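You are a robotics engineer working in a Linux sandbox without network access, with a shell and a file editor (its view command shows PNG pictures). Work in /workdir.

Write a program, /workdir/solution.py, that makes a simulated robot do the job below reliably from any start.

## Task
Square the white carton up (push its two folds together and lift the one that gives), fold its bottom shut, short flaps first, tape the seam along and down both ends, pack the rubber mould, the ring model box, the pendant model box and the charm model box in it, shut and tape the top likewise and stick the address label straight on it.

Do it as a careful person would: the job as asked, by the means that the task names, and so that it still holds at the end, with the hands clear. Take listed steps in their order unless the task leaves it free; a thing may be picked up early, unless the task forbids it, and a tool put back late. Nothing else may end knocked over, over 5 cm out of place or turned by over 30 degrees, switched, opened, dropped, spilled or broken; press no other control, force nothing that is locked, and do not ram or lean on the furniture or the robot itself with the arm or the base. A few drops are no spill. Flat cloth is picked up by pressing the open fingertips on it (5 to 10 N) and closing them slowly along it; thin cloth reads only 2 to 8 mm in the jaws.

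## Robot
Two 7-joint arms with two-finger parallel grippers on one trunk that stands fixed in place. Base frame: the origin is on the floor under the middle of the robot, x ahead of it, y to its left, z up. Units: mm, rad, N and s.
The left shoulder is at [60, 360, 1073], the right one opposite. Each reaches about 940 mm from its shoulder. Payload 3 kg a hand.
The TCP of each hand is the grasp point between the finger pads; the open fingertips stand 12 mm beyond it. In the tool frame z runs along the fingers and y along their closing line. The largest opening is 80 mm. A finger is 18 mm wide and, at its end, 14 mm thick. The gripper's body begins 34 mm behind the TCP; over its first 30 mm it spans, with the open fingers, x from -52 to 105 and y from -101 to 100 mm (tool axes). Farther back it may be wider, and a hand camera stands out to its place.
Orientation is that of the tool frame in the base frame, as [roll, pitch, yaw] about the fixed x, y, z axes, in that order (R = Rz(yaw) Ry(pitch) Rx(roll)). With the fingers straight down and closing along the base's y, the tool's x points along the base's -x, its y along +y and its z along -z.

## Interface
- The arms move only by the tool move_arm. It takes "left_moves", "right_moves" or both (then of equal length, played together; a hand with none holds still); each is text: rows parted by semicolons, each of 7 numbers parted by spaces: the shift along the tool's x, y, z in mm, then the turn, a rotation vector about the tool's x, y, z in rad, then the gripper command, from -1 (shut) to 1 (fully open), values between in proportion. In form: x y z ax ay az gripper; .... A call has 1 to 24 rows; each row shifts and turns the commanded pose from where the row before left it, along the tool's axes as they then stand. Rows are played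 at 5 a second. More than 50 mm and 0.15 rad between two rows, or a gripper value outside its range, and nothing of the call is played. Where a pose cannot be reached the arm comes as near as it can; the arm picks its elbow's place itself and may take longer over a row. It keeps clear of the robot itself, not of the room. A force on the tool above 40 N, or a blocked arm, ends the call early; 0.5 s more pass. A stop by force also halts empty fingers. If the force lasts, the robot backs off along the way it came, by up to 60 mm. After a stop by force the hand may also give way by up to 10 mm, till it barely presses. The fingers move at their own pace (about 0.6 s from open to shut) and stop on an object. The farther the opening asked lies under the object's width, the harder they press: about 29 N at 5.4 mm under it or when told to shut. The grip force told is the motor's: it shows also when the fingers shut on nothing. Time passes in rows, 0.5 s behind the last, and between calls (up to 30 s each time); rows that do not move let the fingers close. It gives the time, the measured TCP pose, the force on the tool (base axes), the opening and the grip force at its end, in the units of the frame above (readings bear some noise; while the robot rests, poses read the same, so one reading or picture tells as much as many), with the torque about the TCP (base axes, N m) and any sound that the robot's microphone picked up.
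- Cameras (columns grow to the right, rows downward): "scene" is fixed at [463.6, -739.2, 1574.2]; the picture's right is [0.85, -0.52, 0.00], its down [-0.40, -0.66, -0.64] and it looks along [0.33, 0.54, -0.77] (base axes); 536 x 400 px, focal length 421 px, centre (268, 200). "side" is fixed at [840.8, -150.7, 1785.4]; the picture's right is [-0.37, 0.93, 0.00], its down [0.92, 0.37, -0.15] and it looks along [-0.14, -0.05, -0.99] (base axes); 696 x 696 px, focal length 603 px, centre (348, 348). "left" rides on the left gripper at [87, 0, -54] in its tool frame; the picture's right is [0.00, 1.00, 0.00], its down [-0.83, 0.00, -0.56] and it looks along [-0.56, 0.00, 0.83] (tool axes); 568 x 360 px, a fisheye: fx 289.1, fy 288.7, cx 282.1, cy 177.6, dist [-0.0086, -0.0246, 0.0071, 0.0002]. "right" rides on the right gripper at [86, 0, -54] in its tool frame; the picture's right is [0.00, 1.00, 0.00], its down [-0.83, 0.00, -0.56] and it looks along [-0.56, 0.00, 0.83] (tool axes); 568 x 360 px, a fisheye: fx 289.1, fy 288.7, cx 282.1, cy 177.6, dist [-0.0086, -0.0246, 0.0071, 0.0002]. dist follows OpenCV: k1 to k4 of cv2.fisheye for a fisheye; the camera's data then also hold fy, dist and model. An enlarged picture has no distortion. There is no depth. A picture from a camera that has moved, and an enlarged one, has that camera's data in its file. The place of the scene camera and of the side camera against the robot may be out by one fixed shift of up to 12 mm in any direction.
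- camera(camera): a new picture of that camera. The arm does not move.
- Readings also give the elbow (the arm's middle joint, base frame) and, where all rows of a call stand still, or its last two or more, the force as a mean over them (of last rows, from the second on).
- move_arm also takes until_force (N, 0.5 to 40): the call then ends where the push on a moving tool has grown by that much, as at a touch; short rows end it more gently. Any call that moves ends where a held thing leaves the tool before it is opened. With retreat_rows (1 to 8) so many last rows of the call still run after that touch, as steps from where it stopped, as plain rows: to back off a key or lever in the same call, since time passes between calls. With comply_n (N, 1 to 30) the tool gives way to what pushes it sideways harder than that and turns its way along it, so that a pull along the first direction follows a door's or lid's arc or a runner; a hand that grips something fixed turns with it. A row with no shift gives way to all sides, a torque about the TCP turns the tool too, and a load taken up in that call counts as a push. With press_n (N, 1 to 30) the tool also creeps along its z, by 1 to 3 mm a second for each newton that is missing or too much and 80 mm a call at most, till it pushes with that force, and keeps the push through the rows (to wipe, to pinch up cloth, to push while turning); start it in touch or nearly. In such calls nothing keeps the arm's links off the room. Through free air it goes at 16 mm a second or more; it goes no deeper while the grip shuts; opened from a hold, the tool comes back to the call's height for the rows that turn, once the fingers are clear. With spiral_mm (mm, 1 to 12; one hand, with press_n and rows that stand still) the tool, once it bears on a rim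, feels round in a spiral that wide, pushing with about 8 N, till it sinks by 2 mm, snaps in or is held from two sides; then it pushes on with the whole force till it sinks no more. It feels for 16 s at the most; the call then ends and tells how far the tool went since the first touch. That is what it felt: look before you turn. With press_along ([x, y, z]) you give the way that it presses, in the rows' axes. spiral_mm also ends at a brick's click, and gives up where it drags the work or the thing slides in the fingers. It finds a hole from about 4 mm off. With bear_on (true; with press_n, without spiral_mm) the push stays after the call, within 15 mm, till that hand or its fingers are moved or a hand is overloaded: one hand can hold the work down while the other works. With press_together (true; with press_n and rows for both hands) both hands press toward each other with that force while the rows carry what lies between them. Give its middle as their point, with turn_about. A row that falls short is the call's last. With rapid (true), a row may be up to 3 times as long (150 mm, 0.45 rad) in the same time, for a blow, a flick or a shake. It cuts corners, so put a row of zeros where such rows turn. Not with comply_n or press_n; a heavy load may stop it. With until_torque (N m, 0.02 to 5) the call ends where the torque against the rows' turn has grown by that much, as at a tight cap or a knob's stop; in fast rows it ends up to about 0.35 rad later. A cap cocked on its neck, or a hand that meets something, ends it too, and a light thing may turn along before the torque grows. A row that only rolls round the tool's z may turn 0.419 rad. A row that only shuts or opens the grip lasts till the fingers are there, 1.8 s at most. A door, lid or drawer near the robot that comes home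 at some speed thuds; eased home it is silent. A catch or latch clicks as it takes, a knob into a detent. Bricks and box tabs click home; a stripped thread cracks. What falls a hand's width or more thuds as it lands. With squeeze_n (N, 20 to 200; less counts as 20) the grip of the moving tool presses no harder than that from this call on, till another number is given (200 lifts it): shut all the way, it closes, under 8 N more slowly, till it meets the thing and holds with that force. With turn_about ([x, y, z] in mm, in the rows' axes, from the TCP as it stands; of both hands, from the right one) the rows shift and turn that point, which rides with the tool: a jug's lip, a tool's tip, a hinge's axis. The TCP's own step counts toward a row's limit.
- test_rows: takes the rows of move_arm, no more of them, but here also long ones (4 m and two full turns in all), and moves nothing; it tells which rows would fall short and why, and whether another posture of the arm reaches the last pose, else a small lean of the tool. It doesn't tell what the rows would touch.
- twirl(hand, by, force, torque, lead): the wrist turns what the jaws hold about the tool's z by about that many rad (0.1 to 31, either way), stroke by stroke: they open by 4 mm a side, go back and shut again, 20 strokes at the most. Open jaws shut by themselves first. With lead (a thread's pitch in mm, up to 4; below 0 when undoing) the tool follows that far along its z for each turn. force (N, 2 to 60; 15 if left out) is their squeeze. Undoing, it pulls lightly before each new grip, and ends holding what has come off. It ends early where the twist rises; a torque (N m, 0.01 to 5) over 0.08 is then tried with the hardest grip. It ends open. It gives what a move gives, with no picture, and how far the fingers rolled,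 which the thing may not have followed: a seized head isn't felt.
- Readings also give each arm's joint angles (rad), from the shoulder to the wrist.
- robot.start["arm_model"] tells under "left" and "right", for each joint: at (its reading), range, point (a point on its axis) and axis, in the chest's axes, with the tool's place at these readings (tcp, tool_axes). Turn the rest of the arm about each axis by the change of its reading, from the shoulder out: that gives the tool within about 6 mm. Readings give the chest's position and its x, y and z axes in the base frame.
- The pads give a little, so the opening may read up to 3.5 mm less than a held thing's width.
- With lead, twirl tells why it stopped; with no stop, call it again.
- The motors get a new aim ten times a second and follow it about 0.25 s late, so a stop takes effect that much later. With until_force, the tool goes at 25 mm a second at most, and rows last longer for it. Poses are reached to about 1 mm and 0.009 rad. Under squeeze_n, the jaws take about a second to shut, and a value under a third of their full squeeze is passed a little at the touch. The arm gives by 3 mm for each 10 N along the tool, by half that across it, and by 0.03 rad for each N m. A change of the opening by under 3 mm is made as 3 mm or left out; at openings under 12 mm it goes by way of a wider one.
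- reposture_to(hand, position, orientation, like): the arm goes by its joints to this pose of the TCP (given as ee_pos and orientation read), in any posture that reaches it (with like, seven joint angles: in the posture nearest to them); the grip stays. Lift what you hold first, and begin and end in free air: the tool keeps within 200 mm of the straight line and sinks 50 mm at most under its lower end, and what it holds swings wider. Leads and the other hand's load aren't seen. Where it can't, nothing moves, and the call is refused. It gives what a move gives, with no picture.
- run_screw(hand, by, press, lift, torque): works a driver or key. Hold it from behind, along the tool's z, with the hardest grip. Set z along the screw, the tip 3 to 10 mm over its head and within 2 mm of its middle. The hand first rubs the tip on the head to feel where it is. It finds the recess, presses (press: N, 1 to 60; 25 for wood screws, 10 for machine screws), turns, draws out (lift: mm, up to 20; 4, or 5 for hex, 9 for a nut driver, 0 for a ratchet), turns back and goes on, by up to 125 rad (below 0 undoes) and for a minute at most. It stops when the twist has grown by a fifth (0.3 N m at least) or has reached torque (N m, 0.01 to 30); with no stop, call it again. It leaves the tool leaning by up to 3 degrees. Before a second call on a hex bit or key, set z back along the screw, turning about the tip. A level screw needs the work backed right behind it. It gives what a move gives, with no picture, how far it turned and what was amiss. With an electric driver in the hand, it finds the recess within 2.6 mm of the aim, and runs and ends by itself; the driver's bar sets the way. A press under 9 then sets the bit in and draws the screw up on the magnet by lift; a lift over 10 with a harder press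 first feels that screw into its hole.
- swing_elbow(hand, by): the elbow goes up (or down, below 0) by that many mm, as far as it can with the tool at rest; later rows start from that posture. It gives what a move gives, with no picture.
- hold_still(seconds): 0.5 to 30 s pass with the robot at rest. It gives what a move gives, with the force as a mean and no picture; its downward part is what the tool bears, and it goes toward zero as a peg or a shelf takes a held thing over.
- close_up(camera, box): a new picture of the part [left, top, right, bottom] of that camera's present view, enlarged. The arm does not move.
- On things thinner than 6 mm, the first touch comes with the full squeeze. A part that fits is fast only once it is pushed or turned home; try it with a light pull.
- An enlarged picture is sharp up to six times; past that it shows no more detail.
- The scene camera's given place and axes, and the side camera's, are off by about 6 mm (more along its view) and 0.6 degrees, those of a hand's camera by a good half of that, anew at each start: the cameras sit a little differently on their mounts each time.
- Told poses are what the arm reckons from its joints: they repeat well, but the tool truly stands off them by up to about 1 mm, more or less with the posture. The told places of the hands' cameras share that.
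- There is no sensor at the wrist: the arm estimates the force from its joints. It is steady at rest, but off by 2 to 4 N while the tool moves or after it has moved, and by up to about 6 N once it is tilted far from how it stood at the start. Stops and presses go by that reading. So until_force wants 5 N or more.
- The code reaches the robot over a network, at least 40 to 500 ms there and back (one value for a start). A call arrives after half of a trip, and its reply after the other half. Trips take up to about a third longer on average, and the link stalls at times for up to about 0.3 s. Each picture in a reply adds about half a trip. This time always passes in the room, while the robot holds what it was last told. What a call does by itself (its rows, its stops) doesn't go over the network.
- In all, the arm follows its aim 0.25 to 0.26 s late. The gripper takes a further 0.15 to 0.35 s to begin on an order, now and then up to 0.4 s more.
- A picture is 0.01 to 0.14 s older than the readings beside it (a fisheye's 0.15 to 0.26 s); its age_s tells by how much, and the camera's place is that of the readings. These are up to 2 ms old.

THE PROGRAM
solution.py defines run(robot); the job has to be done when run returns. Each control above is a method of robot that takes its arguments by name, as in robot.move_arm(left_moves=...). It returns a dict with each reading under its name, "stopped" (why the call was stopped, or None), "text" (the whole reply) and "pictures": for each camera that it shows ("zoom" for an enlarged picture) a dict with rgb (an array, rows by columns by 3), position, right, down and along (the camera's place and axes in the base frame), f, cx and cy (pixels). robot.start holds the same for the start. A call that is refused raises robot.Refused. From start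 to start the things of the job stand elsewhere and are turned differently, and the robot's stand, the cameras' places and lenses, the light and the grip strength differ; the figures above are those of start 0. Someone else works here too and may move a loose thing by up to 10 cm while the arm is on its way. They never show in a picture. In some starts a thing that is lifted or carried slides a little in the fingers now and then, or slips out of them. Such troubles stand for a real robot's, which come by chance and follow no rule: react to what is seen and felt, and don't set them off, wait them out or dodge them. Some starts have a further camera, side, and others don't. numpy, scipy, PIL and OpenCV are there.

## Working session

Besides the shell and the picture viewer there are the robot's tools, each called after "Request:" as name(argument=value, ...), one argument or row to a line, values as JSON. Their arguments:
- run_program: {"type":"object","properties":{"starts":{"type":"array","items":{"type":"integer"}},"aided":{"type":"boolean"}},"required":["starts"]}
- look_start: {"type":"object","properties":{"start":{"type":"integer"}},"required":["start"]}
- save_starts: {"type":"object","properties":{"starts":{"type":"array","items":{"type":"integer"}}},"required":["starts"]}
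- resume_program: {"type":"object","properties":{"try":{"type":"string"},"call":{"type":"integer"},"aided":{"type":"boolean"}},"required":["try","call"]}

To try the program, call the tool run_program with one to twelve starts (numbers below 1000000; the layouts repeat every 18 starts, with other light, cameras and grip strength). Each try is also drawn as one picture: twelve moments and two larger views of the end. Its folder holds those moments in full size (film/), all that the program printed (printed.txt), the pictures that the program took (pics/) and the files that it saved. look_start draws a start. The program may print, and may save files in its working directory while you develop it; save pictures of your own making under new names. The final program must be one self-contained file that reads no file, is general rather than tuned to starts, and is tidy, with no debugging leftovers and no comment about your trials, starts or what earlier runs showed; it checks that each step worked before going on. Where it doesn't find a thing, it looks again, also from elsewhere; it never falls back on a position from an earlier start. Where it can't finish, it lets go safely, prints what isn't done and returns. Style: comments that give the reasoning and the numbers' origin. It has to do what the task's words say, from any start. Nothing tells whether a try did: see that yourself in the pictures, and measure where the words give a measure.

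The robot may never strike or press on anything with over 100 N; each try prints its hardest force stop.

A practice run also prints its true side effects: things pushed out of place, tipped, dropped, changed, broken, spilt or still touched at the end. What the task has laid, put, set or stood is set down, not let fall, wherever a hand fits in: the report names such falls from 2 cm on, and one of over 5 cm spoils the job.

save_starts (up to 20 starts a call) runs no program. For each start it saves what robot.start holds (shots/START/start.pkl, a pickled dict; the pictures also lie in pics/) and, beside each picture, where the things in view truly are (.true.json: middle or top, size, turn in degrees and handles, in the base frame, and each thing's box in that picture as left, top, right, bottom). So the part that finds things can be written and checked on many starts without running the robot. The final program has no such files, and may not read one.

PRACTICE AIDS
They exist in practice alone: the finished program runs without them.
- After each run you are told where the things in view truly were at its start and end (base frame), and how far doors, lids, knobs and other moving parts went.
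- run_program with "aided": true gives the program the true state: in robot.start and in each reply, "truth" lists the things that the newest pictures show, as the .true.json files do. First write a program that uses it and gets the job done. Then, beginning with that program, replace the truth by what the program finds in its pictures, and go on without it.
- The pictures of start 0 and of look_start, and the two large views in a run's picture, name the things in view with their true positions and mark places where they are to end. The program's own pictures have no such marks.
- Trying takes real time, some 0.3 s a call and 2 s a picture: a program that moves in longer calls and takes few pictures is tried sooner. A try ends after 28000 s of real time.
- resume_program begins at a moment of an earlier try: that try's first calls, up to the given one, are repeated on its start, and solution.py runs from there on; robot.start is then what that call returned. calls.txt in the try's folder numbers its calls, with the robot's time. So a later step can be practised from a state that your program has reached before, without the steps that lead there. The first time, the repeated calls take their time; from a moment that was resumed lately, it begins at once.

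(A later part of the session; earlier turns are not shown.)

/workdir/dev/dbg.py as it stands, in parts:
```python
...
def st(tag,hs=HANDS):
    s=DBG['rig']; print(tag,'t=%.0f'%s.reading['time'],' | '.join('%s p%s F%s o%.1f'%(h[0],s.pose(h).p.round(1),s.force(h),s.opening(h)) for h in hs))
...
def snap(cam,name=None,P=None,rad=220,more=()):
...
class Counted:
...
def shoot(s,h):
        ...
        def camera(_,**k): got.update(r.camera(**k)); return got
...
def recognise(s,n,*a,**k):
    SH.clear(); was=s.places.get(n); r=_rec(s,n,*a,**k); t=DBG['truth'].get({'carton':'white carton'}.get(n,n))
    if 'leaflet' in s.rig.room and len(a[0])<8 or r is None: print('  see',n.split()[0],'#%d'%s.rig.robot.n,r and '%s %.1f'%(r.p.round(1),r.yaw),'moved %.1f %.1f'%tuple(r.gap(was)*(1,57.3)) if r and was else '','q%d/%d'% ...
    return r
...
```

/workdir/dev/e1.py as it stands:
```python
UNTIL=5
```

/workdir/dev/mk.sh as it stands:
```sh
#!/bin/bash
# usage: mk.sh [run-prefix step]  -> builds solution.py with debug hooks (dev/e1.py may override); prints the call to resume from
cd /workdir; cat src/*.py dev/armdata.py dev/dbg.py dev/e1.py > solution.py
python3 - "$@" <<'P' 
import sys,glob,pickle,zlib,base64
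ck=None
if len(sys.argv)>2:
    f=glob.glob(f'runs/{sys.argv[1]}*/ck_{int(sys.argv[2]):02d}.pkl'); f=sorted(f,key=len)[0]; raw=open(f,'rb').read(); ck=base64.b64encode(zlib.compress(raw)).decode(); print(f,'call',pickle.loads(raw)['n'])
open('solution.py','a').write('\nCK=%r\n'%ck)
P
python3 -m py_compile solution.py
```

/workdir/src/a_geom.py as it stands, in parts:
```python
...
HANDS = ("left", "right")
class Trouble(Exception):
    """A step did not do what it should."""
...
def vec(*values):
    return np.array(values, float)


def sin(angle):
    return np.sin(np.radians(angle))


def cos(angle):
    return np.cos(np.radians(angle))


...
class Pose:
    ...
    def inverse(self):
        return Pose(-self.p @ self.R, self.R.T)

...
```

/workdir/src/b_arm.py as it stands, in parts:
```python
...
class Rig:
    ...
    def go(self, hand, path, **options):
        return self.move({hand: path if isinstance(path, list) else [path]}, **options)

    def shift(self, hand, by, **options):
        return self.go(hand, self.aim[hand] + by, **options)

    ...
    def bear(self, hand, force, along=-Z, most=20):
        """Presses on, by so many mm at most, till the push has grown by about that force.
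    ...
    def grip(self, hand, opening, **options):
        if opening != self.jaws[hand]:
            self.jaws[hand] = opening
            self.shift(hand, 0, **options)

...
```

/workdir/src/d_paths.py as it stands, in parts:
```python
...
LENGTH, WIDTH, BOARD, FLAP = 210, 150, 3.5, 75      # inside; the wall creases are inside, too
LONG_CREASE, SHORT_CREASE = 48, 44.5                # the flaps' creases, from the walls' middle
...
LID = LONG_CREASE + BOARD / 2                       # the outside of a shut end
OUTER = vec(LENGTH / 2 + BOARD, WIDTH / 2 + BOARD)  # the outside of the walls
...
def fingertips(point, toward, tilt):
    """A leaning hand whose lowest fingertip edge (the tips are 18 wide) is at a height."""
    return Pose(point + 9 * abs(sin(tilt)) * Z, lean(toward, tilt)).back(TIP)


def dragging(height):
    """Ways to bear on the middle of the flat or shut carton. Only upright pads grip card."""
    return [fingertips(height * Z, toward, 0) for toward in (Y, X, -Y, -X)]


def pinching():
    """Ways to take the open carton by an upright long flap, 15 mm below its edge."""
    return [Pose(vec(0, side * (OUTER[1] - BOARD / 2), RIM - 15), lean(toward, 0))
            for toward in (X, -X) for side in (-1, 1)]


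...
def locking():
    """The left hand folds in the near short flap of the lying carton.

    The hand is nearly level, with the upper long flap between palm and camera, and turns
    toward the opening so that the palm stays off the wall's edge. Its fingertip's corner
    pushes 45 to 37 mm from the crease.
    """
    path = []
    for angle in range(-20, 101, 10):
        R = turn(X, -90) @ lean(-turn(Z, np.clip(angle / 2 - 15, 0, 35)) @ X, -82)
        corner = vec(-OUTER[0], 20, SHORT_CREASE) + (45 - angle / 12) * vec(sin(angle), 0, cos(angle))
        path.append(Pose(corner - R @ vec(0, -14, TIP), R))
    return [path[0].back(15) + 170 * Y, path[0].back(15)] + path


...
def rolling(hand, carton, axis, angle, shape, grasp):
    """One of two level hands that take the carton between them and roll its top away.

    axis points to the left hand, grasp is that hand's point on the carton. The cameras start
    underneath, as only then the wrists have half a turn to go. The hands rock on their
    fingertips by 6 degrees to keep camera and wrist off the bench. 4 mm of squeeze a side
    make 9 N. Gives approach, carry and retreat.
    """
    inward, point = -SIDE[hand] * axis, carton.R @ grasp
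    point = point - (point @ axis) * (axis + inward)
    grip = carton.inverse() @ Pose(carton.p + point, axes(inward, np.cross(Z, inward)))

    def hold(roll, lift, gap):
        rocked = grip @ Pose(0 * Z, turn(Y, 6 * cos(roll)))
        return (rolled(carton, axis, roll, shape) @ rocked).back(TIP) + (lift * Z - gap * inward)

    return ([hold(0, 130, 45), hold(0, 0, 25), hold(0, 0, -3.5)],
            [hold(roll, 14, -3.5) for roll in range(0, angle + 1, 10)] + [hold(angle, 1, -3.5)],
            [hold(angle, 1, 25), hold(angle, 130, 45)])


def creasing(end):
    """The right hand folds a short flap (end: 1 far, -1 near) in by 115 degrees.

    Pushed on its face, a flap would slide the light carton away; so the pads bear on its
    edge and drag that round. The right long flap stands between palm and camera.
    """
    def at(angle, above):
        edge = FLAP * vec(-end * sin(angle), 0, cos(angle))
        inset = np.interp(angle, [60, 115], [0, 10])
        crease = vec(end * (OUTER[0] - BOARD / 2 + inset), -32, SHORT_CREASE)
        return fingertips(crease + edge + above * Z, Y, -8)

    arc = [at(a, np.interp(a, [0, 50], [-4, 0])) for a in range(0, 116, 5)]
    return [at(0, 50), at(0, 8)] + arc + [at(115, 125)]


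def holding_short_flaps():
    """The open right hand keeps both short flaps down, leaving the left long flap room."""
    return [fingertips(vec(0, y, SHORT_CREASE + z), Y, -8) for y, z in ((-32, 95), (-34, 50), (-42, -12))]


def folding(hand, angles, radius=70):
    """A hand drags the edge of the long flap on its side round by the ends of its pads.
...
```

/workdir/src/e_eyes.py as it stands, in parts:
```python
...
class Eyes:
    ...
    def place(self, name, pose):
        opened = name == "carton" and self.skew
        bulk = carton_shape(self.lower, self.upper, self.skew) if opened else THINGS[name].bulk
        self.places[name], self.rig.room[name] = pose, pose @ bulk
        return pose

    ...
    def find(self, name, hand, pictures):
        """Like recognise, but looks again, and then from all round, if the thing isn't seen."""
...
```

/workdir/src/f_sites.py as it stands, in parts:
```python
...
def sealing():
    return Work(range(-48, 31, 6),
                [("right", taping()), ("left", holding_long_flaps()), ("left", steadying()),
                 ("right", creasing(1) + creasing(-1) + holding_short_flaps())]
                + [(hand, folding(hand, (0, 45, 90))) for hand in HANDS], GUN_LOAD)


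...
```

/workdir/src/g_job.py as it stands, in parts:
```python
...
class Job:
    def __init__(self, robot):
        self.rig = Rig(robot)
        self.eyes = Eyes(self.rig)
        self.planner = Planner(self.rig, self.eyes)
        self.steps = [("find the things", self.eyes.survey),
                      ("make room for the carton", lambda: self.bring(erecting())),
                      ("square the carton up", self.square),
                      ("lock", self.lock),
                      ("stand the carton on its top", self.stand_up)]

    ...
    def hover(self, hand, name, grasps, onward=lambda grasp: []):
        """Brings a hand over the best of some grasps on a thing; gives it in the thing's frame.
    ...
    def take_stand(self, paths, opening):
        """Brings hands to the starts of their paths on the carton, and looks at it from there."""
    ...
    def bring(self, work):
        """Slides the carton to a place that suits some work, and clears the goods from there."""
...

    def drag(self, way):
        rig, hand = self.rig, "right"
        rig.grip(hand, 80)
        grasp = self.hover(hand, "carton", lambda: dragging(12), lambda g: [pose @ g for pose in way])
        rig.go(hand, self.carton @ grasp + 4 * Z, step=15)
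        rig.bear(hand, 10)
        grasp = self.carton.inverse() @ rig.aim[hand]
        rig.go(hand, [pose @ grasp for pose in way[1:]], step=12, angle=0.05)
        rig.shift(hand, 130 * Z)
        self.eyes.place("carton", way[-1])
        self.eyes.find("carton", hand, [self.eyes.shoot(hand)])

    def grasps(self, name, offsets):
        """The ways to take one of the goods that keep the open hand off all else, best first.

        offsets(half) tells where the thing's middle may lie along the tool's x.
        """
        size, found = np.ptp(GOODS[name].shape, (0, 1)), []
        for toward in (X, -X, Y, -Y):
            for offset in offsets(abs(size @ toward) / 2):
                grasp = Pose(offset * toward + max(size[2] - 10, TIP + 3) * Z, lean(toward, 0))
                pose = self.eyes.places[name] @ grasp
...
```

```bash
cd /workdir && for r in 028 032; do d=$(ls -d runs/${r}*|head -1); echo "=== $d"; awk '/^def run\(/{p=1} p' $d/solution.py | tail -40; cut -c1-170 $d/log.txt | grep -v "^  T  *$" | head -${N:-26}; done; grep -n "def lean\|def tip" -A4 runs/034_start13/solution.py
```

```text
=== runs/028_start13
def run(robot):
    b=B(robot); look(b); m,u,w,th=sframe(b); print(m,u,th)
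    H=m+44.5*Z
    b.rel('left',-60*u); b.rel('left',-100*u+300*Z)
    R=lean(-w,25,-1); d=u
    def hand(a,r=62,off=10): return tip(H-105*d-15*w+r*(Z*cos(a)+d*sin(a))+off*(Z*sin(a)-d*cos(a)),R)
    b.rel('right',80*Z); b.go('right',hand(29,62,16)[0]+80*Z,R); b.go('right',*hand(25,62,18))
    for a0,a1 in((30,60),(60,90),(90,110)):
        b.mv(right=[hand(k,62,np.interp(k,[50,90],[16,10])) for k in range(a0,a1+1,5)],step=8); b.st(a1,['right']); b.tr()
    b.rel('right',150*Z); look(b,'short',H)
    b.go('right',A(450,-520,1150),lean(X,0))
    H=m+48*Z
    R=frame(-Z,x=-u)
    def edge(d,a,r): return H-75*d-30*u+r*(Z*cos(a)+d*sin(a))+12*Z+(2*sin(a))*Z,R
    plan2(b,'left',[edge(w,0,110),edge(w,90,70),edge(-w,0,100)])
    for d in(w,-w):
        b.go('left',*edge(d,-3,110),0); b.go('left',*edge(d,-3,85)); b.go('left',*edge(d,-3,60),until_force=6); b.st('touch',['left'])
        for a0,a1 in((0,20),(20,45),(45,70),(70,90),(90,98)):
            b.mv(left=[edge(d,k,np.interp(k,[0,60],[71,72])) for k in np.linspace(a0,a1,5)],step=8); b.st(a1,['left']); b.tr()
        b.mv(left=[edge(d,k,72) for k in range(90,20,-10)]); b.rel('left',40*Z); look(b,'long',H)
    b.go('left',H-30*u+110*Z,R,60)
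    for z in(60,40,25,17,14):
        b.go('left',H-30*u+z*Z,step=8); b.st(z,['left']); b.tr()
    look(b,'shut',H)
  T None white carton [449.0, -218.0, 864.0] y-90.0 t90 Kbf=-4 Kw=92.7 fbf=-2 ftf=0 lbf=29 ltf=-1 lw=87.3 rbf=85 rw=87.3
[ 525.6647979  -221.61542009  864.        ] [ 0. -1.  0.] 87.3
60 t=144.6 r p[512.0, -162.5, 958.2] F[0.3, 2.1, 2.9] o0.0
  T  white carton [450.0, -230.0, 864.0] y-90.0 t90 Kbf=-4 Kw=92.7 fbf=-2 ftf=1 lbf=56 ltf=-1 lw=87.3 rbf=85 rw=87.3
90 t=146.7 r p[512.4, -178.1, 926.1] F[-1.2, 2.1, 5.4] o0.0
  T  white carton [451.0, -235.0, 864.0] y-90.0 t90 Kbf=-4 Kw=92.6 fbf=-2 ftf=1 lbf=89 ltf=-1 lw=87.4 rbf=72 rw=87.4
110 t=148.3 r p[513.2, -178.3, 904.5] F[-1.1, 2.0, 5.1] o0.0
  T  white carton [451.0, -236.0, 864.0] y-90.0 t90 Kbf=-4 Ktf=0 Kw=93 fbf=-2 ftf=0 lbf=122 ltf=-1 lw=87 rbf=72
  T short white carton [450.0, -234.0, 864.0] y-90.0 t90 Kbf=-4 Kw=92.6 fbf=-2 ftf=0 lbf=91 ltf=-1 lw=87.4 rbf=72 rw=87.4
  plan left 0.24 9 direct -3.17 6
   reposture [ 0.22  0.73  1.27  1.13 -0.7   1.71 -0.29]
   STOP stopped in row 1 (left hand): the force on the tool changed by as much as was asked; the c
touch t=163.0 l p[446.7, -191.6, 1000.5] F[1.2, 1.1, 1.4] o0.0
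20 t=164.6 l p[474.6, -191.8, 997.4] F[-2.2, 2.7, 11.6] o0.0
  T  white carton [456.0, -234.0, 864.0] y-90.0 t90 Kbf=-4 Kw=92.6 fbf=16 ftf=-4 lbf=91 ltf=-1 lw=87.4 rbf=72 rw=87.4
45 t=166.3 l p[498.3, -193.3, 993.0] F[-8.7, 7.0, 31.6] o0.0
  T  white carton [478.0, -235.0, 860.0] y-90.0 t90 Kbf=-4 Kw=92.7 fbf=17 ftf=-20 lbf=91 ltf=-2 lw=87.3 rbf=72 rw=87.2
   STOP stopped in row 4 (left hand): the force on the tool passed its limit at 50 N (the readings
70 t=167.7 l p[503.4, -195.6, 998.3] F[1.5, -0.3, 11.9] o2.0
  T  white carton [493.0, -238.0, 863.0] y-91.0 t90 Kbf=-4 Kw=92.4 fbf=11 ftf=-8 lbf=87 ltf=-1 lw=87.6 rbf=72 rw=87.6
   STOP stopped in row 4 (left hand): the force on the tool passed its limit at 50 N (the readings
90 t=169.1 l p[510.9, -196.4, 998.6] F[0.6, -0.4, 6.6] o0.0
  T  white carton [513.0, -238.0, 864.0] y-94.0 t90 Kbf=-4 Kw=92.6 fbf=4 ftf=-7 lbf=87 ltf=-1 lw=87.4 rbf=72 rw=87.4
   STOP stopped in row 5 (left hand): the force on the tool passed its limit at 47 N (the readings
98 t=171.0 l p[516.9, -197.4, 998.1] F[0.6, -1.1, 9.0] o0.0
  T  white carton [522.0, -239.0, 862.0] y-94.0 t89 Kbf=-4 Kw=92.4 fbf=3 ftf=-14 lbf=84 ltf=-2 lw=87.6 rbf=72 rw=87.6
=== runs/032_start13
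def run(robot):
    b=B(robot); look(b,cam='side'); m,u,w,th=sframe(b); print(m,u,th)
    H=m+44.5*Z
    R=lean(-w,8,-1); P=H-42*w
    plan2(b,'right',[tip(P+110*Z,R),tip(P,R)]); b.grip('right',80)
    b.go('right',*tip(P-8*Z,R),step=10); b.st('hold',['right']); b.tr()
    H=m+48*Z
    def hand(d,a,r=62,off=8):
        R=lean(d,np.interp(a,[40,90],[70,35]),1)
        return H-75*d+r*(Z*cos(a)+d*sin(a))+off*(Z*sin(a)-d*cos(a))-R@[0,0,8],R
    d=-w
    plan2(b,'left',[hand(d,0,62,80),hand(d,40),hand(d,90)]); b.grip('left',70); b.go('left',*hand(d,-10))
    for a0,a1 in((0,20),(20,38)):
        b.mv(left=[hand(d,k,62-k/10) for k in np.linspace(a0,a1,5)],step=8); b.st(a1); b.tr()
    look(b,'two',H,cam='side')
    b.rel('right',120*Z,step=10); b.rel('right',-200*w+60*Z); b.tr('out')
    for a0,a1 in((40,60),(60,80),(80,92)):
        b.mv(left=[hand(d,k,58-(k-40)/5) for k in np.linspace(a0,a1,5)],step=8); b.st(a1,['left']); b.tr()
    d=w
    plan2(b,'right',[hand(d,0,62,80),hand(d,40),hand(d,90)]); b.grip('right',70); look(b,'one',H,cam='side'); m,u,w,th=sframe(b); H=m+48*Z; d=w
    b.go('right',*hand(d,-10))
    for a0,a1 in((0,20),(20,40),(40,60),(60,80),(80,90)):
        b.mv(right=[hand(d,k,62-k/6) for k in np.linspace(a0,a1,5)],step=8); b.st(a1); b.tr()
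    look(b,'long',H,cam='side')
    b.mv(right=[hand(w,k,62-k/6) for k in range(90,10,-10)]+[hand(w,10,150,100)],left=[hand(-w,k,62-k/6) for k in range(90,10,-10)]+[hand(-w,10,150,100)]); look(b,'rel',H,cam='side')
  T None white carton [515.0, -212.0, 864.0] y-20.0 t90 Kbf=-4 Kw=92.7 fbf=0 ftf=0 lbf=74 lw=87.3 rbf=72 rtf=0 rw=87.3
[ 544.61828875 -141.19520163  864.        ] [ 0.93969262 -0.34202014  0.        ] 87.3
  plan right 0.67 9 direct 0.65 9
hold t=175.0 r p[530.5, -178.7, 908.4] F[-1.1, 1.9, 5.1] o80.0
  T  white carton [514.0, -212.0, 864.0] y-20.0 t90 Kbf=-4 Kw=92.7 fbf=0 ftf=0 lbf=105 lw=87.3 rbf=107 rtf=0 rw=87.3
  plan left 0.5 9 direct -2.35 6
   reposture [-0.53  0.38  0.97  1.71  0.96  1.31 -1.85]
20 t=186.4 l p[569.2, -72.4, 974.1] F[4.2, 6.6, 6.0] o70.0 | r p[530.0, -180.2, 907.8] F[-1.4, -3.2, 5.2] o80.0
  T  white carton [513.0, -213.0, 864.0] y-20.0 t90 Kbf=15 Kw=92.7 fbf=0 ftf=1 lbf=106 lw=87.3 rbf=108 rtf=0 rw=87.3
38 t=188.1 l p[563.7, -87.8, 966.4] F[5.6, 7.4, 7.4] o70.0 | r p[529.7, -180.2, 907.6] F[-2.0, -3.2, 4.6] o80.0
  T  white carton [509.0, -226.0, 863.0] y-20.0 t87 Kbf=17 Ktf=1 Kw=92.7 fbf=0 ftf=5 lbf=109 lw=87.3 rbf=110 rw=87.3
  T two white carton [509.0, -226.0, 863.0] y-20.0 t87 Kbf=17 Ktf=1 Kw=92.7 fbf=0 ftf=5 lbf=109 lw=87.3 rbf=110 rw=87.3
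  T out white carton [505.0, -245.0, 864.0] y-20.0 t90 Kbf=6 Ktf=1 Kw=92.4 fbf=1 lbf=62 ltf=-1 lw=87.6 rbf=87 rw=87.6
60 t=195.5 l p[556.9, -103.5, 950.2] F[3.9, 4.0, 4.4] o70.0
  T  white carton [499.0, -260.0, 864.0] y-20.0 t90 Kbf=6 Ktf=0 Kw=92.4 fbf=1 lbf=62 ltf=-1 lw=87.6 rbf=87 rw=87.6
80 t=197.3 l p[555.1, -109.2, 934.6] F[3.0, 2.8, 2.9] o70.0
  T  white carton [497.0, -267.0, 864.0] y-20.0 t90 Kbf=6 Ktf=0 Kw=92.4 fbf=1 lbf=62 ltf=-1 lw=87.6 rbf=87 rw=87.6
92 t=198.9 l p[554.9, -110.1, 924.5] F[0.6, 3.7, 3.9] o70.0
  T  white carton [496.0, -269.0, 864.0] y-20.0 t90 Kbf=6 Ktf=0 Kw=92.4 fbf=1 lbf=62 ltf=-1 lw=87.6 rbf=87 rw=87.6
  plan right 0.56 7 direct 0.56 3
  T one white carton [496.0, -269.0, 864.0] y-20.0 t90 Kbf=6 Ktf=0 Kw=92.4 fbf=1 lbf=62 ltf=-1 lw=87.6 rbf=87 rw=87.6
20 t=207.4 l p[558.1, -105.2, 925.3] F[4.3, 11.0, 2.2] o70.0 | r p[500.6, -267.5, 973.2] F[-4.5, -9.3, 1.5] o70.0
  T  white carton [503.0, -274.0, 892.0] y-20.0 t101 Kbf=5 Ktf=0 Kw=89.6 fbf=7 ftf=1 lbf=62 lw=90.4 rbf=72 rw=90.4
40 t=209.0 l p[564.2, -96.5, 924.2] F[10.6, 28.1, -0.5] o70.0 | r p[505.5, -259.3, 965.4] F[-10.4, -26.9, 7.9] o70.0
  T  white carton [506.0, -264.0, 894.0] y-20.0 t103 Kbf=5 Ktf=4 Kw=89.6 fbf=7 ftf=1 lbf=62 lw=90.5 rbf=72 rw=90.5
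   STOP stopped in row 5 (right hand): the force on the tool passed its limit at 43 N (the reading
174:def lean(d,tilt,flip=1):
175-    z=unit(d)*sin(tilt)-Z*cos(tilt); return frame(z,y=flip*np.cross(Z,d))
176-def look(b,name=None,P=None,rad=220,cam='scene'):
177-    if P is None: r=b.r.camera(camera=cam); b.truth=r['truth']
178-    else: b.zoom(cam,P,rad,name)
--
233:def tip(P,R): return P-R@[0,0,6],R
234-def edgeon(d,tilt,cam,back):
235-    z=d*sin(tilt)-Z*cos(tilt); return frame(z*cos(back)+cam*sin(back),x=cam)
236-def plan2(b,h,path,top=1100):
237-    p,R=b.cmd[h]; up=lambda p,z: A(p[0],p[1],max(z,p[2]))
```

```bash
cd /workdir && for r in 037 040 042 043; do d=$(ls -d runs/${r}*|head -1); echo "=== $d"; awk '/^def run\(/{p=1} p' $d/solution.py | tail -40;  done; d=runs/042_start13; cut -c1-150 $d/log.txt | grep -v "^  T " | head -60
```

```text
=== runs/037_start13
def run(robot):
    b=B(robot); look(b,cam='side')
    t=rot(Z,160)@X; M=A(539,-137.5,914); gp=lambda s,z,el: gunpose(M+t*s+Z*z,t,el,0,1,184.5); n=np.cross(Z,t)
    R=lean(n,45,1); P=M-55*n-40*t
    plan2(b,'left',[tip(P+60*Z,R),tip(P,R)]); b.go('left',*tip(P+20*Z,R),70); b.go('left',*tip(P+5*Z,R),step=4); b.st('hold')
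    for s,z,el in((108,14,-35),(117,9,-42),(121,0,-50),(119,-10,-52),(116,-12,-52),(114,-25,-52),(114,-45,-52),(114,-65,-52),(114,-80,-52)):
        b.go('right',*gp(s,z,el),step=5); gunrep(b,s,M,t)
    def blade(el): return A(-11.5*sin(el)-25.5*cos(el),11.5*cos(el)-25.5*sin(el))
    B0=A(105,-80+blade(-40)[1])
    for el in(-45,-40,-35,-30,-25,-20,-15,-10):
        b.go('right',*gp(*(B0-blade(max(el,-40))),el),step=5); gunrep(b,el,M,t)
    for k in(5,10,20,30):
        b.go('right',*gp(*(B0-blade(el)+A(k*0.3,-k)),el),step=5); gunrep(b,k,M,t)
    b.rel('right',30*t,step=10); gunrep(b,k,M,t)
    look(b,'end',M+100*t,130); look(b,'end',M+100*t,130,'side')
=== runs/040_start13
def run(robot):
    b=B(robot); t=rot(Z,169)@X; M=A(600,-166,914); n=np.cross(Z,t)
    b.rel('right',200*Z+100*X); b.rel('right',-250*Y+100*X+50*Z); b.rel('left',80*Z); b.rel('left',150*Y)
    b.go('left',*campose(M+230*t-200*n+120*Z,M+105*t-40*Z,np.cross(-125*t+200*n,Z)*-1)); b.zoom('left',M+105*t-40*Z,100,'near')
    b.go('left',*campose(M-200*t-200*n+170*Z,M-105*t-40*Z,np.cross(95*t+200*n,Z)*-1)); b.zoom('left',M-105*t-40*Z,100,'far')
=== runs/042_start13
def run(robot):
    b=B(robot); t=rot(Z,169)@X; M=A(600,-166.5,914); n=np.cross(Z,t); gp=lambda s,z,el: gunpose(M+t*s+Z*z,t,el,0,1,184.5)
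    b.rel('left',60*Z); R=lean(n,10,-1); P=M-45*n-45*t
    b.go('left',*tip(P+30*Z,R),70); b.go('left',*tip(P,R),until_force=6); b.rel('left',-4*Z); b.st('hold'); look(b,cam='side')
    b.go('right',*gp(140,-15,-72),step=15); print(b.q('right'))
    for s in(124,121,119,117,115,113):
        b.go('right',*gp(s,-15,-72),step=5); gunrep(b,s,M,t)
    for z in(-30,-45,-60,-75):
        b.go('right',*gp(s,z,-72),step=5); gunrep(b,z,M,t)
    b.go('right',*gp(135,z,-72),step=5); print(b.last['time'])
    for i in range(8):
        b.wait(1); print(b.last['time'],b.last.get('heard'))
    b.rel('left',60*Z); b.rel('left',150*Y)
    b.go('left',*campose(M+200*t-250*n+120*Z,M+105*t-40*Z,np.cross(-95*t+250*n,Z)*-1)); b.zoom('left',M+105*t-40*Z,100,'near')
    for k in range(5):
        b.rel('right',20*Z+5*t); print(k,b.last['time'])
    b.zoom('left',M+105*t-40*Z,100,'near')
=== runs/043_start13
def run(robot):
    b=B(robot); t=rot(Z,169)@X; M=A(600,-166.5,914); n=np.cross(Z,t); gp=lambda s,z,el: gunpose(M+t*s+Z*z,t,el,0,1,184.5)
    b.go('right',*gp(116,-60,-72),step=5); gunrep(b,'a',M,t)
    def sup(el): return max(12.5,-11.5*cos(el+90)+25.5*sin(el+90))
    for el in(-60,-50,-45,-40,-35,-30,-25,-20):
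        b.go('right',*gp(102+sup(el),-58,el),step=8,rest=2); gunrep(b,el,M,t)
    look(b,'cut',M+100*t,130)
    for k in range(6):
        b.rel('right',10*t,step=5); gunrep(b,k,M,t)
    look(b,'cut',M+100*t,130)
   OFF left [-0.9  0.7 -5.4] 0.006
   STOP stopped in row 1 (left hand): the force on the tool changed by as much as was asked; the c
hold t=358.0 l p[653.3, -131.0, 927.9] F[0.5, 1.3, 7.8] o70.0 | r p[384.0, -80.8, 1001.4] F[-1.4, -2.0, -4.4] o22.0
[-1.627  1.326  1.651  3.03   1.787  0.234 -1.354]
124 ro [124.6   0.1 -16.5] el -72 F [ 1.8  0.7 -5. ] Mn -0.47 o 22.0 L [1. 3. 9.] gun [-42.  18.  -1.] [51.  1. -1.] ([583.0, -242.0, 864.0], -11.0, 9
121 ro [121.5   0.4 -16.1] el -72 F [ 1.7  0.4 -5.1] Mn -0.47 o 22.0 L [1. 4. 9.] gun [-43.  18.  -1.] [51.  1. -1.] ([583.0, -242.0, 864.0], -11.0, 9
119 ro [120.6   0.3 -16.8] el -72 F [ 4.4  1.1 -4.8] Mn -0.71 o 22.0 L [2. 2. 9.] gun [-43.  17.  -1.] [51.  1. -1.] ([584.0, -242.0, 864.0], -11.0, 9
   ! heard : rip
117 ro [119.1   0.8 -16.9] el -71 F [ 5.6  0.7 -4.7] Mn -0.83 o 22.0 L [4. 2. 9.] gun [-43.  18.  -0.] [51.  0. -1.] ([586.0, -242.0, 864.0], -10.0, 9
115 ro [117.4  -0.2 -17.3] el -71 F [ 7.   1.5 -4.8] Mn -1.02 o 22.0 L [4. 1. 8.] gun [-43.  18.  -1.] [50.  0. -1.] ([589.0, -242.0, 864.0], -9.0, 90
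113 ro [116.6  -0.1 -18.1] el -71 F [ 7.9  1.5 -4.3] Mn -1.00 o 22.0 L [5. 1. 8.] gun [-43.  17.  -0.] [51.  0. -0.] ([590.0, -243.0, 864.0], -9.0, 90
   ! heard : rip
-30 ro [116.1  -0.5 -32.4] el -71 F [ 6.1  1.9 -4.1] Mn -0.81 o 22.0 L [5. 2. 8.] gun [-43.  17.  -1.] [51.  1. -1.] ([590.0, -243.0, 864.0], -9.0, 90
   ! heard : rip
-45 ro [116.1  -0.7 -47.7] el -71 F [ 5.3  2.2 -3.2] Mn -0.82 o 22.0 L [5. 2. 8.] gun [-43.  17.  -1.] [51.  1. -0.] ([591.0, -243.0, 864.0], -9.0, 90
-60 ro [115.8  -0.3 -62.6] el -71 F [ 5.9  1.8 -3. ] Mn -0.88 o 22.0 L [4. 2. 8.] gun [-42.  18.  -0.] [51.  1. -1.] ([591.0, -243.0, 864.0], -9.0, 90
-75 ro [115.8  -0.5 -77.2] el -71 F [ 5.2  1.4 -4.5] Mn -0.93 o 22.0 L [4. 2. 8.] gun [-43.  17.  -0.] [51.  1. -1.] ([591.0, -243.0, 864.0], -9.0, 90
373.1
374.7 None
376.4 None
378.0 None
379.6 None
381.3 None
382.9 None
384.5 None
386.2 None
0 394.8
1 395.7
2 396.5
3 397.4
   ! right hand out of reach, approached as far as the arm can : row 1 (row 1: the arm would meet the robot's body; short by 13.0 mm and 0.0 rad)
4 398.2
```

```bash
cd /workdir && for r in 035 036 038 039; do d=$(ls -d runs/${r}*|head -1); echo "=== $d"; awk '/^def run\(/{p=1} p' $d/solution.py | tail -30;  done; d=runs/039_start13; cut -c1-110 $d/log.txt | grep -v "^  T " | head -50; grep -n "def gunpose" -A6 runs/039_start13/solution.py
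```

```text
=== runs/035_start13
def run(robot):
    b=B(robot)
    G=A(680,-521,769); Rg=rot(Z,-9); gx,gy,gz=Rg.T
    R=frame(-gz,y=gy); p=G+Rg@[141.5-182,-19.5,0]
    t=rot(Z,160)@X; M=A(540.5,-138.5,914); gp=lambda s,z,el: gunpose(M+t*s+Z*z,t,el,0,1,182)
    plan2(b,'right',[(p+120*Z,R),(p,R)]); b.go('right',p,R,60); b.grip('right',0); b.st('grip',['right']); b.rel('right',150*Z,step=20); b.go('right',A(560,-480,1150),step=25)
    path=[gp(*k) for k in((-150,110,30),(-150,50,40),(-119,-50,40),(-119,12,25),(105,12,-20),(119,-40,-50),(119,-75,-50))]
    plan2(b,'right',path); b.go('right',*gp(-140,-55,40),step=20); b.wait(1); look(b,'pre',M-100*t,cam='side'); gunrep(b,'free',M,t)
    for s in(-124,-121,-119,-117,-115,-113):
        b.go('right',*gp(s,-55,40),step=5,rest=2); gunrep(b,s,M,t)
    for z in(-40,-25,-10,0):
        b.go('right',*gp(-113,z,40),step=5); gunrep(b,z,M,t)
    look(b,'wall',M-100*t,130)
    for a in(30,60,90):
        b.go('right',*gp(-107-8*cos(a),8*sin(a),40-a/6),step=5); gunrep(b,a,M,t)
    for s in(-90,-70,-50,-30):
        b.go('right',*gp(s,8,25),step=5); gunrep(b,s,M,t)
    look(b,'top',M-100*t,130); look(b,'top',M-100*t,130,'side')
=== runs/036_start13
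def run(robot):
    b=B(robot); look(b,cam='side')
    t=rot(Z,160)@X; M=A(539,-137.5,914); gp=lambda s,z,el: gunpose(M+t*s+Z*z,t,el,0,1,184.5); n=np.cross(Z,t)
    for s in(-128,-125,-123,-121,-119,-117):
        b.go('right',*gp(s,-55,40),step=5,rest=2); gunrep(b,s,M,t)
    for z in(-30,-5):
        b.go('right',*gp(-117,z,40),step=5); gunrep(b,z,M,t)
    for s,z,el in((-118,5,38),(-114,11,35),(-108,13,30),(-100,11,25),(-90,9,20),(-70,9,20),(-50,9,20)):
        b.go('right',*gp(s,z,el),step=5); gunrep(b,s,M,t)
    look(b,'top',M-100*t,130,'side')
    b.rel('left',30*Z,step=5); b.tr('left up'); gunrep(b,s,M,t); b.rel('left',60*Z+40*t); 
    p,R=campose(M-300*n+100*Z,M-20*Z,-t*1); 
    b.rel('left',-250*n)
    for s,z,el in((-20,9,10),(20,9,0),(60,9,-15),(95,9,-25)):
        b.go('right',*gp(s,z,el),step=8); gunrep(b,s,M,t); b.tr()
    look(b,'top',M,150,'side')
=== runs/038_start13
def run(robot):
    b=B(robot); look(b,cam='side')
    t=rot(Z,160)@X; M=A(539,-137.5,914); gp=lambda s,z,el: gunpose(M+t*s+Z*z,t,el,0,1,184.5); n=np.cross(Z,t)
    gunrep(b,'0',M,t); assert np.linalg.norm(b.pose('right')[0]-gp(-138,-55,40)[0])<20
    for s in(-128,-125,-123,-121,-119):
        b.go('right',*gp(s,-55,40),step=5,rest=2); gunrep(b,s,M,t)
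    for z in(-30,-5):
        b.go('right',*gp(-119,z,40),step=5); gunrep(b,z,M,t)
    b.mv(right=[gp(*k) for k in ((-118,5,38),(-114,11,35),(-108,13,30),(-100,11,25),(-90,9,20),(-70,9,20),(-50,9,20))],step=5); gunrep(b,s,M,t)
    b.rel('left',30*Z,step=5); b.rel('left',60*Z+40*t); b.rel('left',-250*n)
    b.mv(right=[gp(*k) for k in ((-20,9,10),(20,9,0),(60,9,-15),(95,9,-25))],step=8); gunrep(b,s,M,t)
    R=lean(n,55,-1); P=M-55*n-40*t
    b.go('left',*tip(P+100*Z-150*n,R),70); b.go('left',*tip(P+20*Z,R),70); b.go('left',*tip(P+6*Z,R),step=4); b.st('hold'); look(b,cam='side')
    for s,z,el in((108,14,-35),(117,9,-42),(121,0,-50),(119,-10,-52),(116,-12,-52),(114,-25,-52),(114,-45,-52),(114,-65,-52),(114,-80,-52)):
        b.go('right',*gp(s,z,el),step=5); gunrep(b,s,M,t)
    def blade(el): return A(-11.5*sin(el)-25.5*cos(el),11.5*cos(el)-25.5*sin(el))
    B0=A(105,-80+blade(-40)[1])
    for el in(-45,-40,-35,-30,-25,-20,-15,-10):
        b.go('right',*gp(*(B0-blade(max(el,-40))),el),step=5); gunrep(b,el,M,t)
    for k in(5,10,20,30):
        b.go('right',*gp(*(B0-blade(el)+A(k*0.3,-k)),el),step=5); gunrep(b,k,M,t)
    b.rel('right',30*t,step=10); gunrep(b,k,M,t)
    look(b,'end',M+100*t,130); look(b,'end',M+100*t,130,'side')
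=== runs/039_start13
def run(robot):
    b=B(robot); look(b,cam='side')
    t=rot(Z,160)@X; M=A(539,-137.5,914); gp=lambda s,z,el: gunpose(M+t*s+Z*z,t,el,0,1,184.5); n=np.cross(Z,t)
    b.go('right',*gp(-150,150,30),step=25); print(b.q('right'),b.last['right_elbow'])
    for by in(-30,-30,20):
        b.last=robot.swing_elbow(hand='right',by=by); print(by,b.q('right'),b.last['right_elbow'],b.last['time'],(b.pose('right')[0]-b.cmd['right'][0]).round(1))
    b.mv(right=[gp(-150,50,40),gp(-138,-55,40)],step=20); print(b.q('right'))
    gunrep(b,'0',M,t); assert np.linalg.norm(b.pose('right')[0]-gp(-138,-55,40)[0])<20
    for s in(-128,-125,-123,-121,-119):
        b.go('right',*gp(s,-55,40),step=5,rest=2); gunrep(b,s,M,t)
    for z in(-30,-5):
        b.go('right',*gp(-119,z,40),step=5); gunrep(b,z,M,t)
    b.mv(right=[gp(*k) for k in ((-118,5,38),(-114,11,35),(-108,13,30),(-100,11,25),(-90,9,20),(-70,9,20),(-50,9,20))],step=5); gunrep(b,s,M,t)
    b.rel('left',30*Z,step=5); b.rel('left',60*Z+40*t); b.rel('left',-250*n)
    b.mv(right=[gp(*k) for k in ((-20,9,10),(20,9,0),(60,9,-15),(95,9,-25))],step=8); gunrep(b,s,M,t)
    R=lean(n,55,-1); P=M-55*n-40*t
    b.go('left',*tip(P+100*Z-150*n,R),70); b.go('left',*tip(P+20*Z,R),70); b.go('left',*tip(P+6*Z,R),step=4); b.st('hold'); look(b,cam='side')
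    for s,z,el in((108,14,-35),(117,9,-42),(121,0,-50),(119,-10,-52),(116,-12,-52),(114,-25,-52),(114,-45,-52),(114,-65,-52),(114,-80,-52)):
        b.go('right',*gp(s,z,el),step=5); gunrep(b,s,M,t)
    print(b.q('right'))
    def blade(el): return A(-11.5*sin(el)-25.5*cos(el),11.5*cos(el)-25.5*sin(el))
    B0=A(105,-80+blade(-40)[1])
    for el in(-45,-40,-35,-30,-25,-20,-15,-10):
        b.go('right',*gp(*(B0-blade(max(el,-40))),el),step=5); gunrep(b,el,M,t)
    for k in(5,10,20,30):
        b.go('right',*gp(*(B0-blade(el)+A(k*0.3,-k)),el),step=5); gunrep(b,k,M,t)
    b.rel('right',30*t,step=10); gunrep(b,k,M,t)
    look(b,'end',M+100*t,130); look(b,'end',M+100*t,130,'side')
[-0.284  0.44   0.279  1.567  1.607  1.236  1.637] [264.2, -396.0, 1325.1]
-30 [-0.792  0.634  0.997  1.576  1.26   0.96   1.684] [265.9, -471.0, 1300.9] 273.2 [ 0.4 -0.5  0.5]
-30 [-0.93   0.815  1.264  1.599  1.018  0.803  1.756] [270.8, -510.9, 1272.2] 274.4 [-0.1 -0.8  0.3]
20 [-0.867  0.71   1.129  1.585  1.155  0.89   1.71 ] [267.1, -488.8, 1289.9] 275.6 [-0.4 -0.5  1. ]
[-0.735  1.04   0.937  1.567  1.136  0.89   1.55 ]
0 ro [-137.9    0.1  -54.1] el 40 F [ 0.3  1.4 -5.2] Mn -0.01 o 22.0 L [ 1.  0. 11.] gun [-43.  17.  -1.] [51.
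-128 ro [-128.4    0.4  -54.1] el 40 F [ 0.4  0.9 -5.5] Mn -0.16 o 22.0 L [ 2. -0. 10.] gun [-43.  17.  -1.] [
-125 ro [-125.7    0.1  -53.9] el 40 F [ 0.5  0.8 -5.4] Mn -0.18 o 22.0 L [ 2. -0. 10.] gun [-43.  17.  -1.] [
-123 ro [-123.3    0.   -54.5] el 40 F [ 0.3  0.9 -5.8] Mn -0.09 o 22.0 L [ 2.  0. 10.] gun [-43.  18.  -1.] [
-121 ro [-122.6    0.4  -54.7] el 40 F [-0.6  1.1 -5. ] Mn 0.17 o 22.0 L [ 2. -0. 10.] gun [-43.  17.  -1.] [5
-119 ro [-122.5    0.3  -56. ] el 39 F [-3.1  1.3 -4.9] Mn 0.34 o 22.0 L [ 2.  0. 10.] gun [-42.  17.  -1.] [5
   ! heard : rip
-30 ro [-122.1    0.9  -31.9] el 39 F [-3.2  1.3 -7.2] Mn 0.37 o 22.0 L [ 2. -0. 10.] gun [-43.  17.  -1.] [50
-5 ro [-121.9    1.6   -6.5] el 39 F [-1.   1.2 -6.1] Mn 0.19 o 22.0 L [ 1.  0. 10.] gun [-43.  18.  -1.] [50.
   ! heard : rip, rip
   ! heard : rip
-119 ro [-47.5  -0.9  11.3] el 21 F [-0.5  2.  -0.9] Mn -0.74 o 22.0 L [ 2.  1. 10.] gun [-43.  17.  -1.] [51.
   OFF left [ 0.   0.9 -3.3] 0.005
   ! heard : rip, rip, rip
   ! heard : rip, rip
-119 ro [93.7 -0.5 10.5] el -25 F [0.5 2.1 3.5] Mn 0.00 o 22.0 L [2. 1. 5.] gun [-42.  18.  -1.] [51.  0. -0.]
hold t=317.6 l p[598.4, -95.7, 928.5] F[1.3, 1.3, 12.1] o70.0 | r p[405.1, -88.5, 1105.6] F[-1.0, -1.4, 2.1] o
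108 ro [108.6   0.2  13.8] el -35 F [ 0.3  0.7 -5.9] Mn -0.43 o 22.0 L [ 2.  3. 11.] gun [-42.  18.  -1.] [52.
117 ro [116.9  -0.1   8.5] el -42 F [-1.9  0.4 -4.5] Mn -0.46 o 22.0 L [ 2.  2. 13.] gun [-42.  18.  -1.] [51.
121 ro [121.   -0.1  -0.1] el -50 F [-0.5  0.2 -5.2] Mn -0.46 o 22.0 L [ 2.  3. 13.] gun [-42.  18.  -0.] [51.
119 ro [119.6  -0.7 -11.5] el -52 F [-0.6  0.1 -5.6] Mn -0.53 o 22.0 L [ 1.  2. 12.] gun [-43.  18.  -1.] [51.
116 ro [118.5  -0.1 -14.2] el -51 F [ 2.3  1.  -5.4] Mn -0.88 o 22.0 L [ 1.  2. 12.] gun [-43.  18.  -1.] [51.
114 ro [116.9  -0.6 -27.7] el -51 F [ 3.9  1.2 -4.6] Mn -0.96 o 22.0 L [ 1.  2. 12.] gun [-42.  19.  -0.] [51.
114 ro [115.1  -0.4 -46. ] el -52 F [ 4.3  1.8 -4.4] Mn -0.74 o 22.0 L [ 2.  2. 12.] gun [-42.  18.  -1.] [51.
114 ro [115.6  -0.2 -66.2] el -51 F [ 3.8  2.2 -3.7] Mn -0.93 o 22.0 L [ 2.  3. 12.] gun [-42.  18.  -1.] [51.
114 ro [115.1  -1.  -80.8] el -52 F [ 3.8  2.2 -3.7] Mn -0.79 o 22.0 L [ 2.  2. 12.] gun [-42.  18.  -1.] [52.
[-1.641  0.38   2.121  3.026  2.384  1.122 -0.923]
-45 ro [116.6  -0.2 -79.9] el -45 F [ 1.2  1.  -5.4] Mn -0.43 o 22.0 L [ 1.  3. 12.] gun [-42.  18.  -0.] [51.
-40 ro [117.8  -1.  -79.8] el -40 F [ 2.3  0.9 -4.4] Mn -0.57 o 22.0 L [ 2.  4. 11.] gun [-43.  18.  -1.] [51.
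-35 ro [120.5  -1.6 -78.5] el -35 F [ 5.5  0.8 -3.1] Mn -0.65 o 22.0 L [ 3.  4. 12.] gun [-42.  18.  -1.] [51.
-30 ro [122.4  -1.6 -76.7] el -30 F [ 4.8  1.4 -1.6] Mn -0.62 o 22.0 L [ 2.  3. 12.] gun [-43.  18.  -1.] [51.
-25 ro [123.2  -1.5 -74.7] el -25 F [6. 1. 0.] Mn -0.57 o 22.0 L [ 2.  2. 12.] gun [-42.  17.  -1.] [52.  1. -
-20 ro [124.5  -0.8 -73.4] el -20 F [ 5.2  1.9 -2.6] Mn -0.53 o 22.0 L [ 2.  4. 12.] gun [-42.  18.  -1.] [51.
   ! heard : snap
-15 ro [126.5  -1.9 -70.8] el -15 F [ 5.1  0.  -0.9] Mn -0.66 o 22.0 L [ 2.  4. 14.] gun [-42.  18.  -0.] [52.
-10 ro [128.4  -2.6 -67.7] el -10 F [8.1 1.  2.6] Mn -0.53 o 22.0 L [ 2.  3. 14.] gun [-42.  17.  -1.] [51.  1
5 ro [128.3  -1.9 -73.1] el -10 F [5.6 0.8 1.3] Mn -0.35 o 22.0 L [ 1.  2. 12.] gun [-42.  18.  -1.] [51.  1. 
10 ro [131.1  -3.3 -75.8] el -10 F [9.8 1.7 8.5] Mn -0.36 o 22.0 L [ 2.  2. 13.] gun [-42.  17.  -1.] [51.  0.
20 ro [132.8  -1.3 -88. ] el -10 F [5.5 2.  3.2] Mn -0.22 o 22.0 L [ 2.  2. 13.] gun [-42.  17.  -1.] [51.  0.
30 ro [136.    0.4 -99.9] el -10 F [ 0.9  2.  -3.3] Mn -0.33 o 22.0 L [ 2.  2. 14.] gun [-42.  18.  -0.] [51. 
30 ro [ 165.4    0.3 -100.3] el -10 F [ 0.4  2.5 -5.1] Mn -0.38 o 22.0 L [ 2.  2. 14.] gun [-42.  18.  -0.] [5
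170:def gunpose(roller,t,el,a,flip,back=190,up=0):
171-    gx=-Z*np.cos(np.radians(el))+t*np.sin(np.radians(el)); gz=np.cross(Z,t); gy=np.cross(gz,gx)
172-    tz=gx*np.sin(np.radians(a))-gz*np.cos(np.radians(a))
173-    return roller-back*gx+33.5*gy+up*gz,frame(tz,y=gy*flip)
174-sin=lambda a: np.sin(np.radians(a)); cos=lambda a: np.cos(np.radians(a))
175-def lean(d,tilt,flip=1):
176-    z=unit(d)*sin(tilt)-Z*cos(tilt); return frame(z,y=flip*np.cross(Z,d))
```

```bash
cd /workdir && cp -r src bak/src_1045 && python3 - <<'P'
import re
def sub(f,a,b):
    s=open(f).read(); assert s.count(a)==1,(f,a,s.count(a)); open(f,'w').write(s.replace(a,b))
open('dev/ed.py','w').write('''def sub(f,a,b):
    import glob
    f=glob.glob('/workdir/src/'+f+'*')[0] if len(f)==1 else f
    s=open(f).read(); assert s.count(a)==1,(f,a,s.count(a)); open(f,'w').write(s.replace(a,b))
def redef(f,name,text):
    """replaces a def (top level or method) by text"""
    import glob,re
    f=glob.glob('/workdir/src/'+f+'*')[0]; L=open(f).read().split('\\n')
    i=[k for k,l in enumerate(L) if re.match(r'(    )?def '+name+r'\\(',l)]; assert len(i)==1,(name,i); i=i[0]; ind=len(L[i])-len(L[i].lstrip())
    j=i+1
    while j<len(L) and (not L[j].strip() or len(L[j])-len(L[j].lstrip())>ind): j+=1
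    while not L[j-1].strip(): j-=1
    L[i:j]=text.strip('\\n').split('\\n') if text else []
    open(f,'w').write('\\n'.join(L))
''')
exec(open('dev/ed.py').read())
sub('d','for angle in range(-20, 101, 10):','for angle in range(-20, 116, 9):')
sub('d','''    return ([hold(0, 130, 45), hold(0, 0, 25), hold(0, 0, -3.5)],
            [hold(roll, 14, -3.5) for roll in range(0, angle + 1, 10)] + [hold(angle, 1, -3.5)],''','''    return ([hold(0, 130, 45), hold(0, 0, 25), hold(0, 0, -4.5)],
            [hold(roll, 14, -4.5) for roll in range(0, angle + 1, 10)] + [hold(angle, 1, -4.5)],''')
sub('d','4 mm of squeeze a side\n    make 9 N.','4.5 mm of squeeze a\n    side make 9 N.')
redef('d','creasing','''
def creasing(end, start=0):
    """The right hand folds a short flap (end: 1 far, -1 near) in from some angle to 115 degrees.

    Pushed on its face, a flap would slide the light carton away; so the pads bear on its
    edge and drag that round. The right long flap stands between palm and camera.
    """
    def at(angle, above):
        edge = FLAP * vec(-end * sin(angle), 0, cos(angle))
        inset = np.interp(angle, [60, 115], [0, 10])
        crease = vec(end * (OUTER[0] - BOARD / 2 + inset), -32, SHORT_CREASE)
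        return fingertips(crease + edge + above * Z, Y, -8)

    arc = [at(a, np.interp(a, [0, 50], [-4, 0])) for a in np.linspace(start, 115, 24)]
    return [at(start, 125 - FLAP * cos(start)), at(start, 8)] + arc + [at(115, 157)]
''')
redef('g','drag','''
    def drag(self, way):
        """Slides the carton by an upright flap, or else by bearing on it."""
        rig, eyes = self.rig, self.eyes
        pinch = eyes.skew and eyes.upper[1] < 20
        grasps = pinching() if pinch else dragging(LID if eyes.skew else 12)
        rig.grip("right", 40 if pinch else 80)
        grasp = self.hover("right", "carton", lambda: grasps, lambda grasp: [pose @ grasp for pose in way])
        rig.go("right", self.carton @ grasp + 4 * Z, step=15)
        if pinch:
            rig.grip("right", 0)
            rig.shift("right", 3 * Z)
        else:
            rig.bear("right", 10)
        grasp = self.carton.inverse() @ rig.aim["right"]
        rig.go("right", [pose @ grasp for pose in way[1:]], step=12, angle=0.05)
        rig.grip("right", 40 if pinch else 80)
        rig.shift("right", 130 * Z)
        eyes.place("carton", way[-1])
        eyes.find("carton", "right", [eyes.shoot("right")])
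''')
sub('g','''

def run(robot):''','''
    # ------------------------------------------------------------ shutting and taping an end

    def crease(self):
        """Overbends the short flaps; each springs back by half, far enough in for one hand to hold both."""
        rig, eyes = self.rig, self.eyes
        for _ in range(3):
            self.take_stand({"left": folding("left", [-30], 200) + folding("left", (0, 45, 90)),
                             "right": holding_short_flaps() + creasing(1) + creasing(-1)}, 70)
            ends = [(end, eyes.upper[1 - end]) for end in (1, -1) if eyes.upper[1 - end] < 52]
            if not ends:
                return
            rig.grip("right", 0)
            for end, angle in ends:
                path = self.carton @ creasing(end, angle)
                rig.go("right", path[:2])
                for k in range(2,26,6):
                    rig.go("right", path[k:k+6], step=6); st('cr',['right']); snap('left','cr')
                rig.go("right", path[-1])
        raise Trouble("the short flaps do not stay in")

    def fold(self):
        rig, eyes = self.rig, self.eyes
        self.crease()
        carton = self.carton
        rig.grip("right", 80)
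        rig.go("right", carton @ holding_short_flaps(), step=12); st('hold'); snap('left','hold')
        for hand, k in (("left", 1), ("right", 3)):
            start = eyes.upper[k]
            rig.go(hand, carton @ (folding(hand, [start], 120) + folding(hand, [start], 82)))
            rig.go(hand, carton @ folding(hand, np.linspace(start, 40, 10)), step=4); st('40'); snap('left','f40')
            if hand == "left":
                rig.shift("right", 130 * Z, step=15)
                rig.shift("right", carton.R @ vec(0, -100, 40))
            rig.go(hand, carton @ folding(hand, range(45, 96, 5)), step=8); st('95'); snap('left','f95')
            rig.go(hand, carton @ (folding(hand, range(90, 20, -10), 72) + folding(hand, [20], 120)
                                   + folding(hand, [-30], 200)))
            eyes.upper = vec(87, 45, 87, 45 * (hand == "right"))
            eyes.place("carton", carton)
            if hand == "left":
                self.take_stand({"right": folding("right", [-30], 200) + folding("right", (0, 45, 90))}, 70)
                carton = self.carton
        eyes.recognise("carton", [eyes.shoot(hand) for hand in HANDS])


def run(robot):''')
sub('d','((-32, 95), (-34, 50), (-42, -12))','((-32, 190), (-32, 95), (-34, 50), (-42, -12))')
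sub('g','''                      ("stand the carton on its top", self.stand_up)]''','''                      ("stand the carton on its top", self.stand_up),
                      ("move", lambda: self.bring(sealing())),
                      ("fold the bottom shut", self.fold)]''')
P
echo "" > dev/e1.py; dev/mk.sh 061 5
```

```text
runs/061_start0/ck_05.pkl call 158
```

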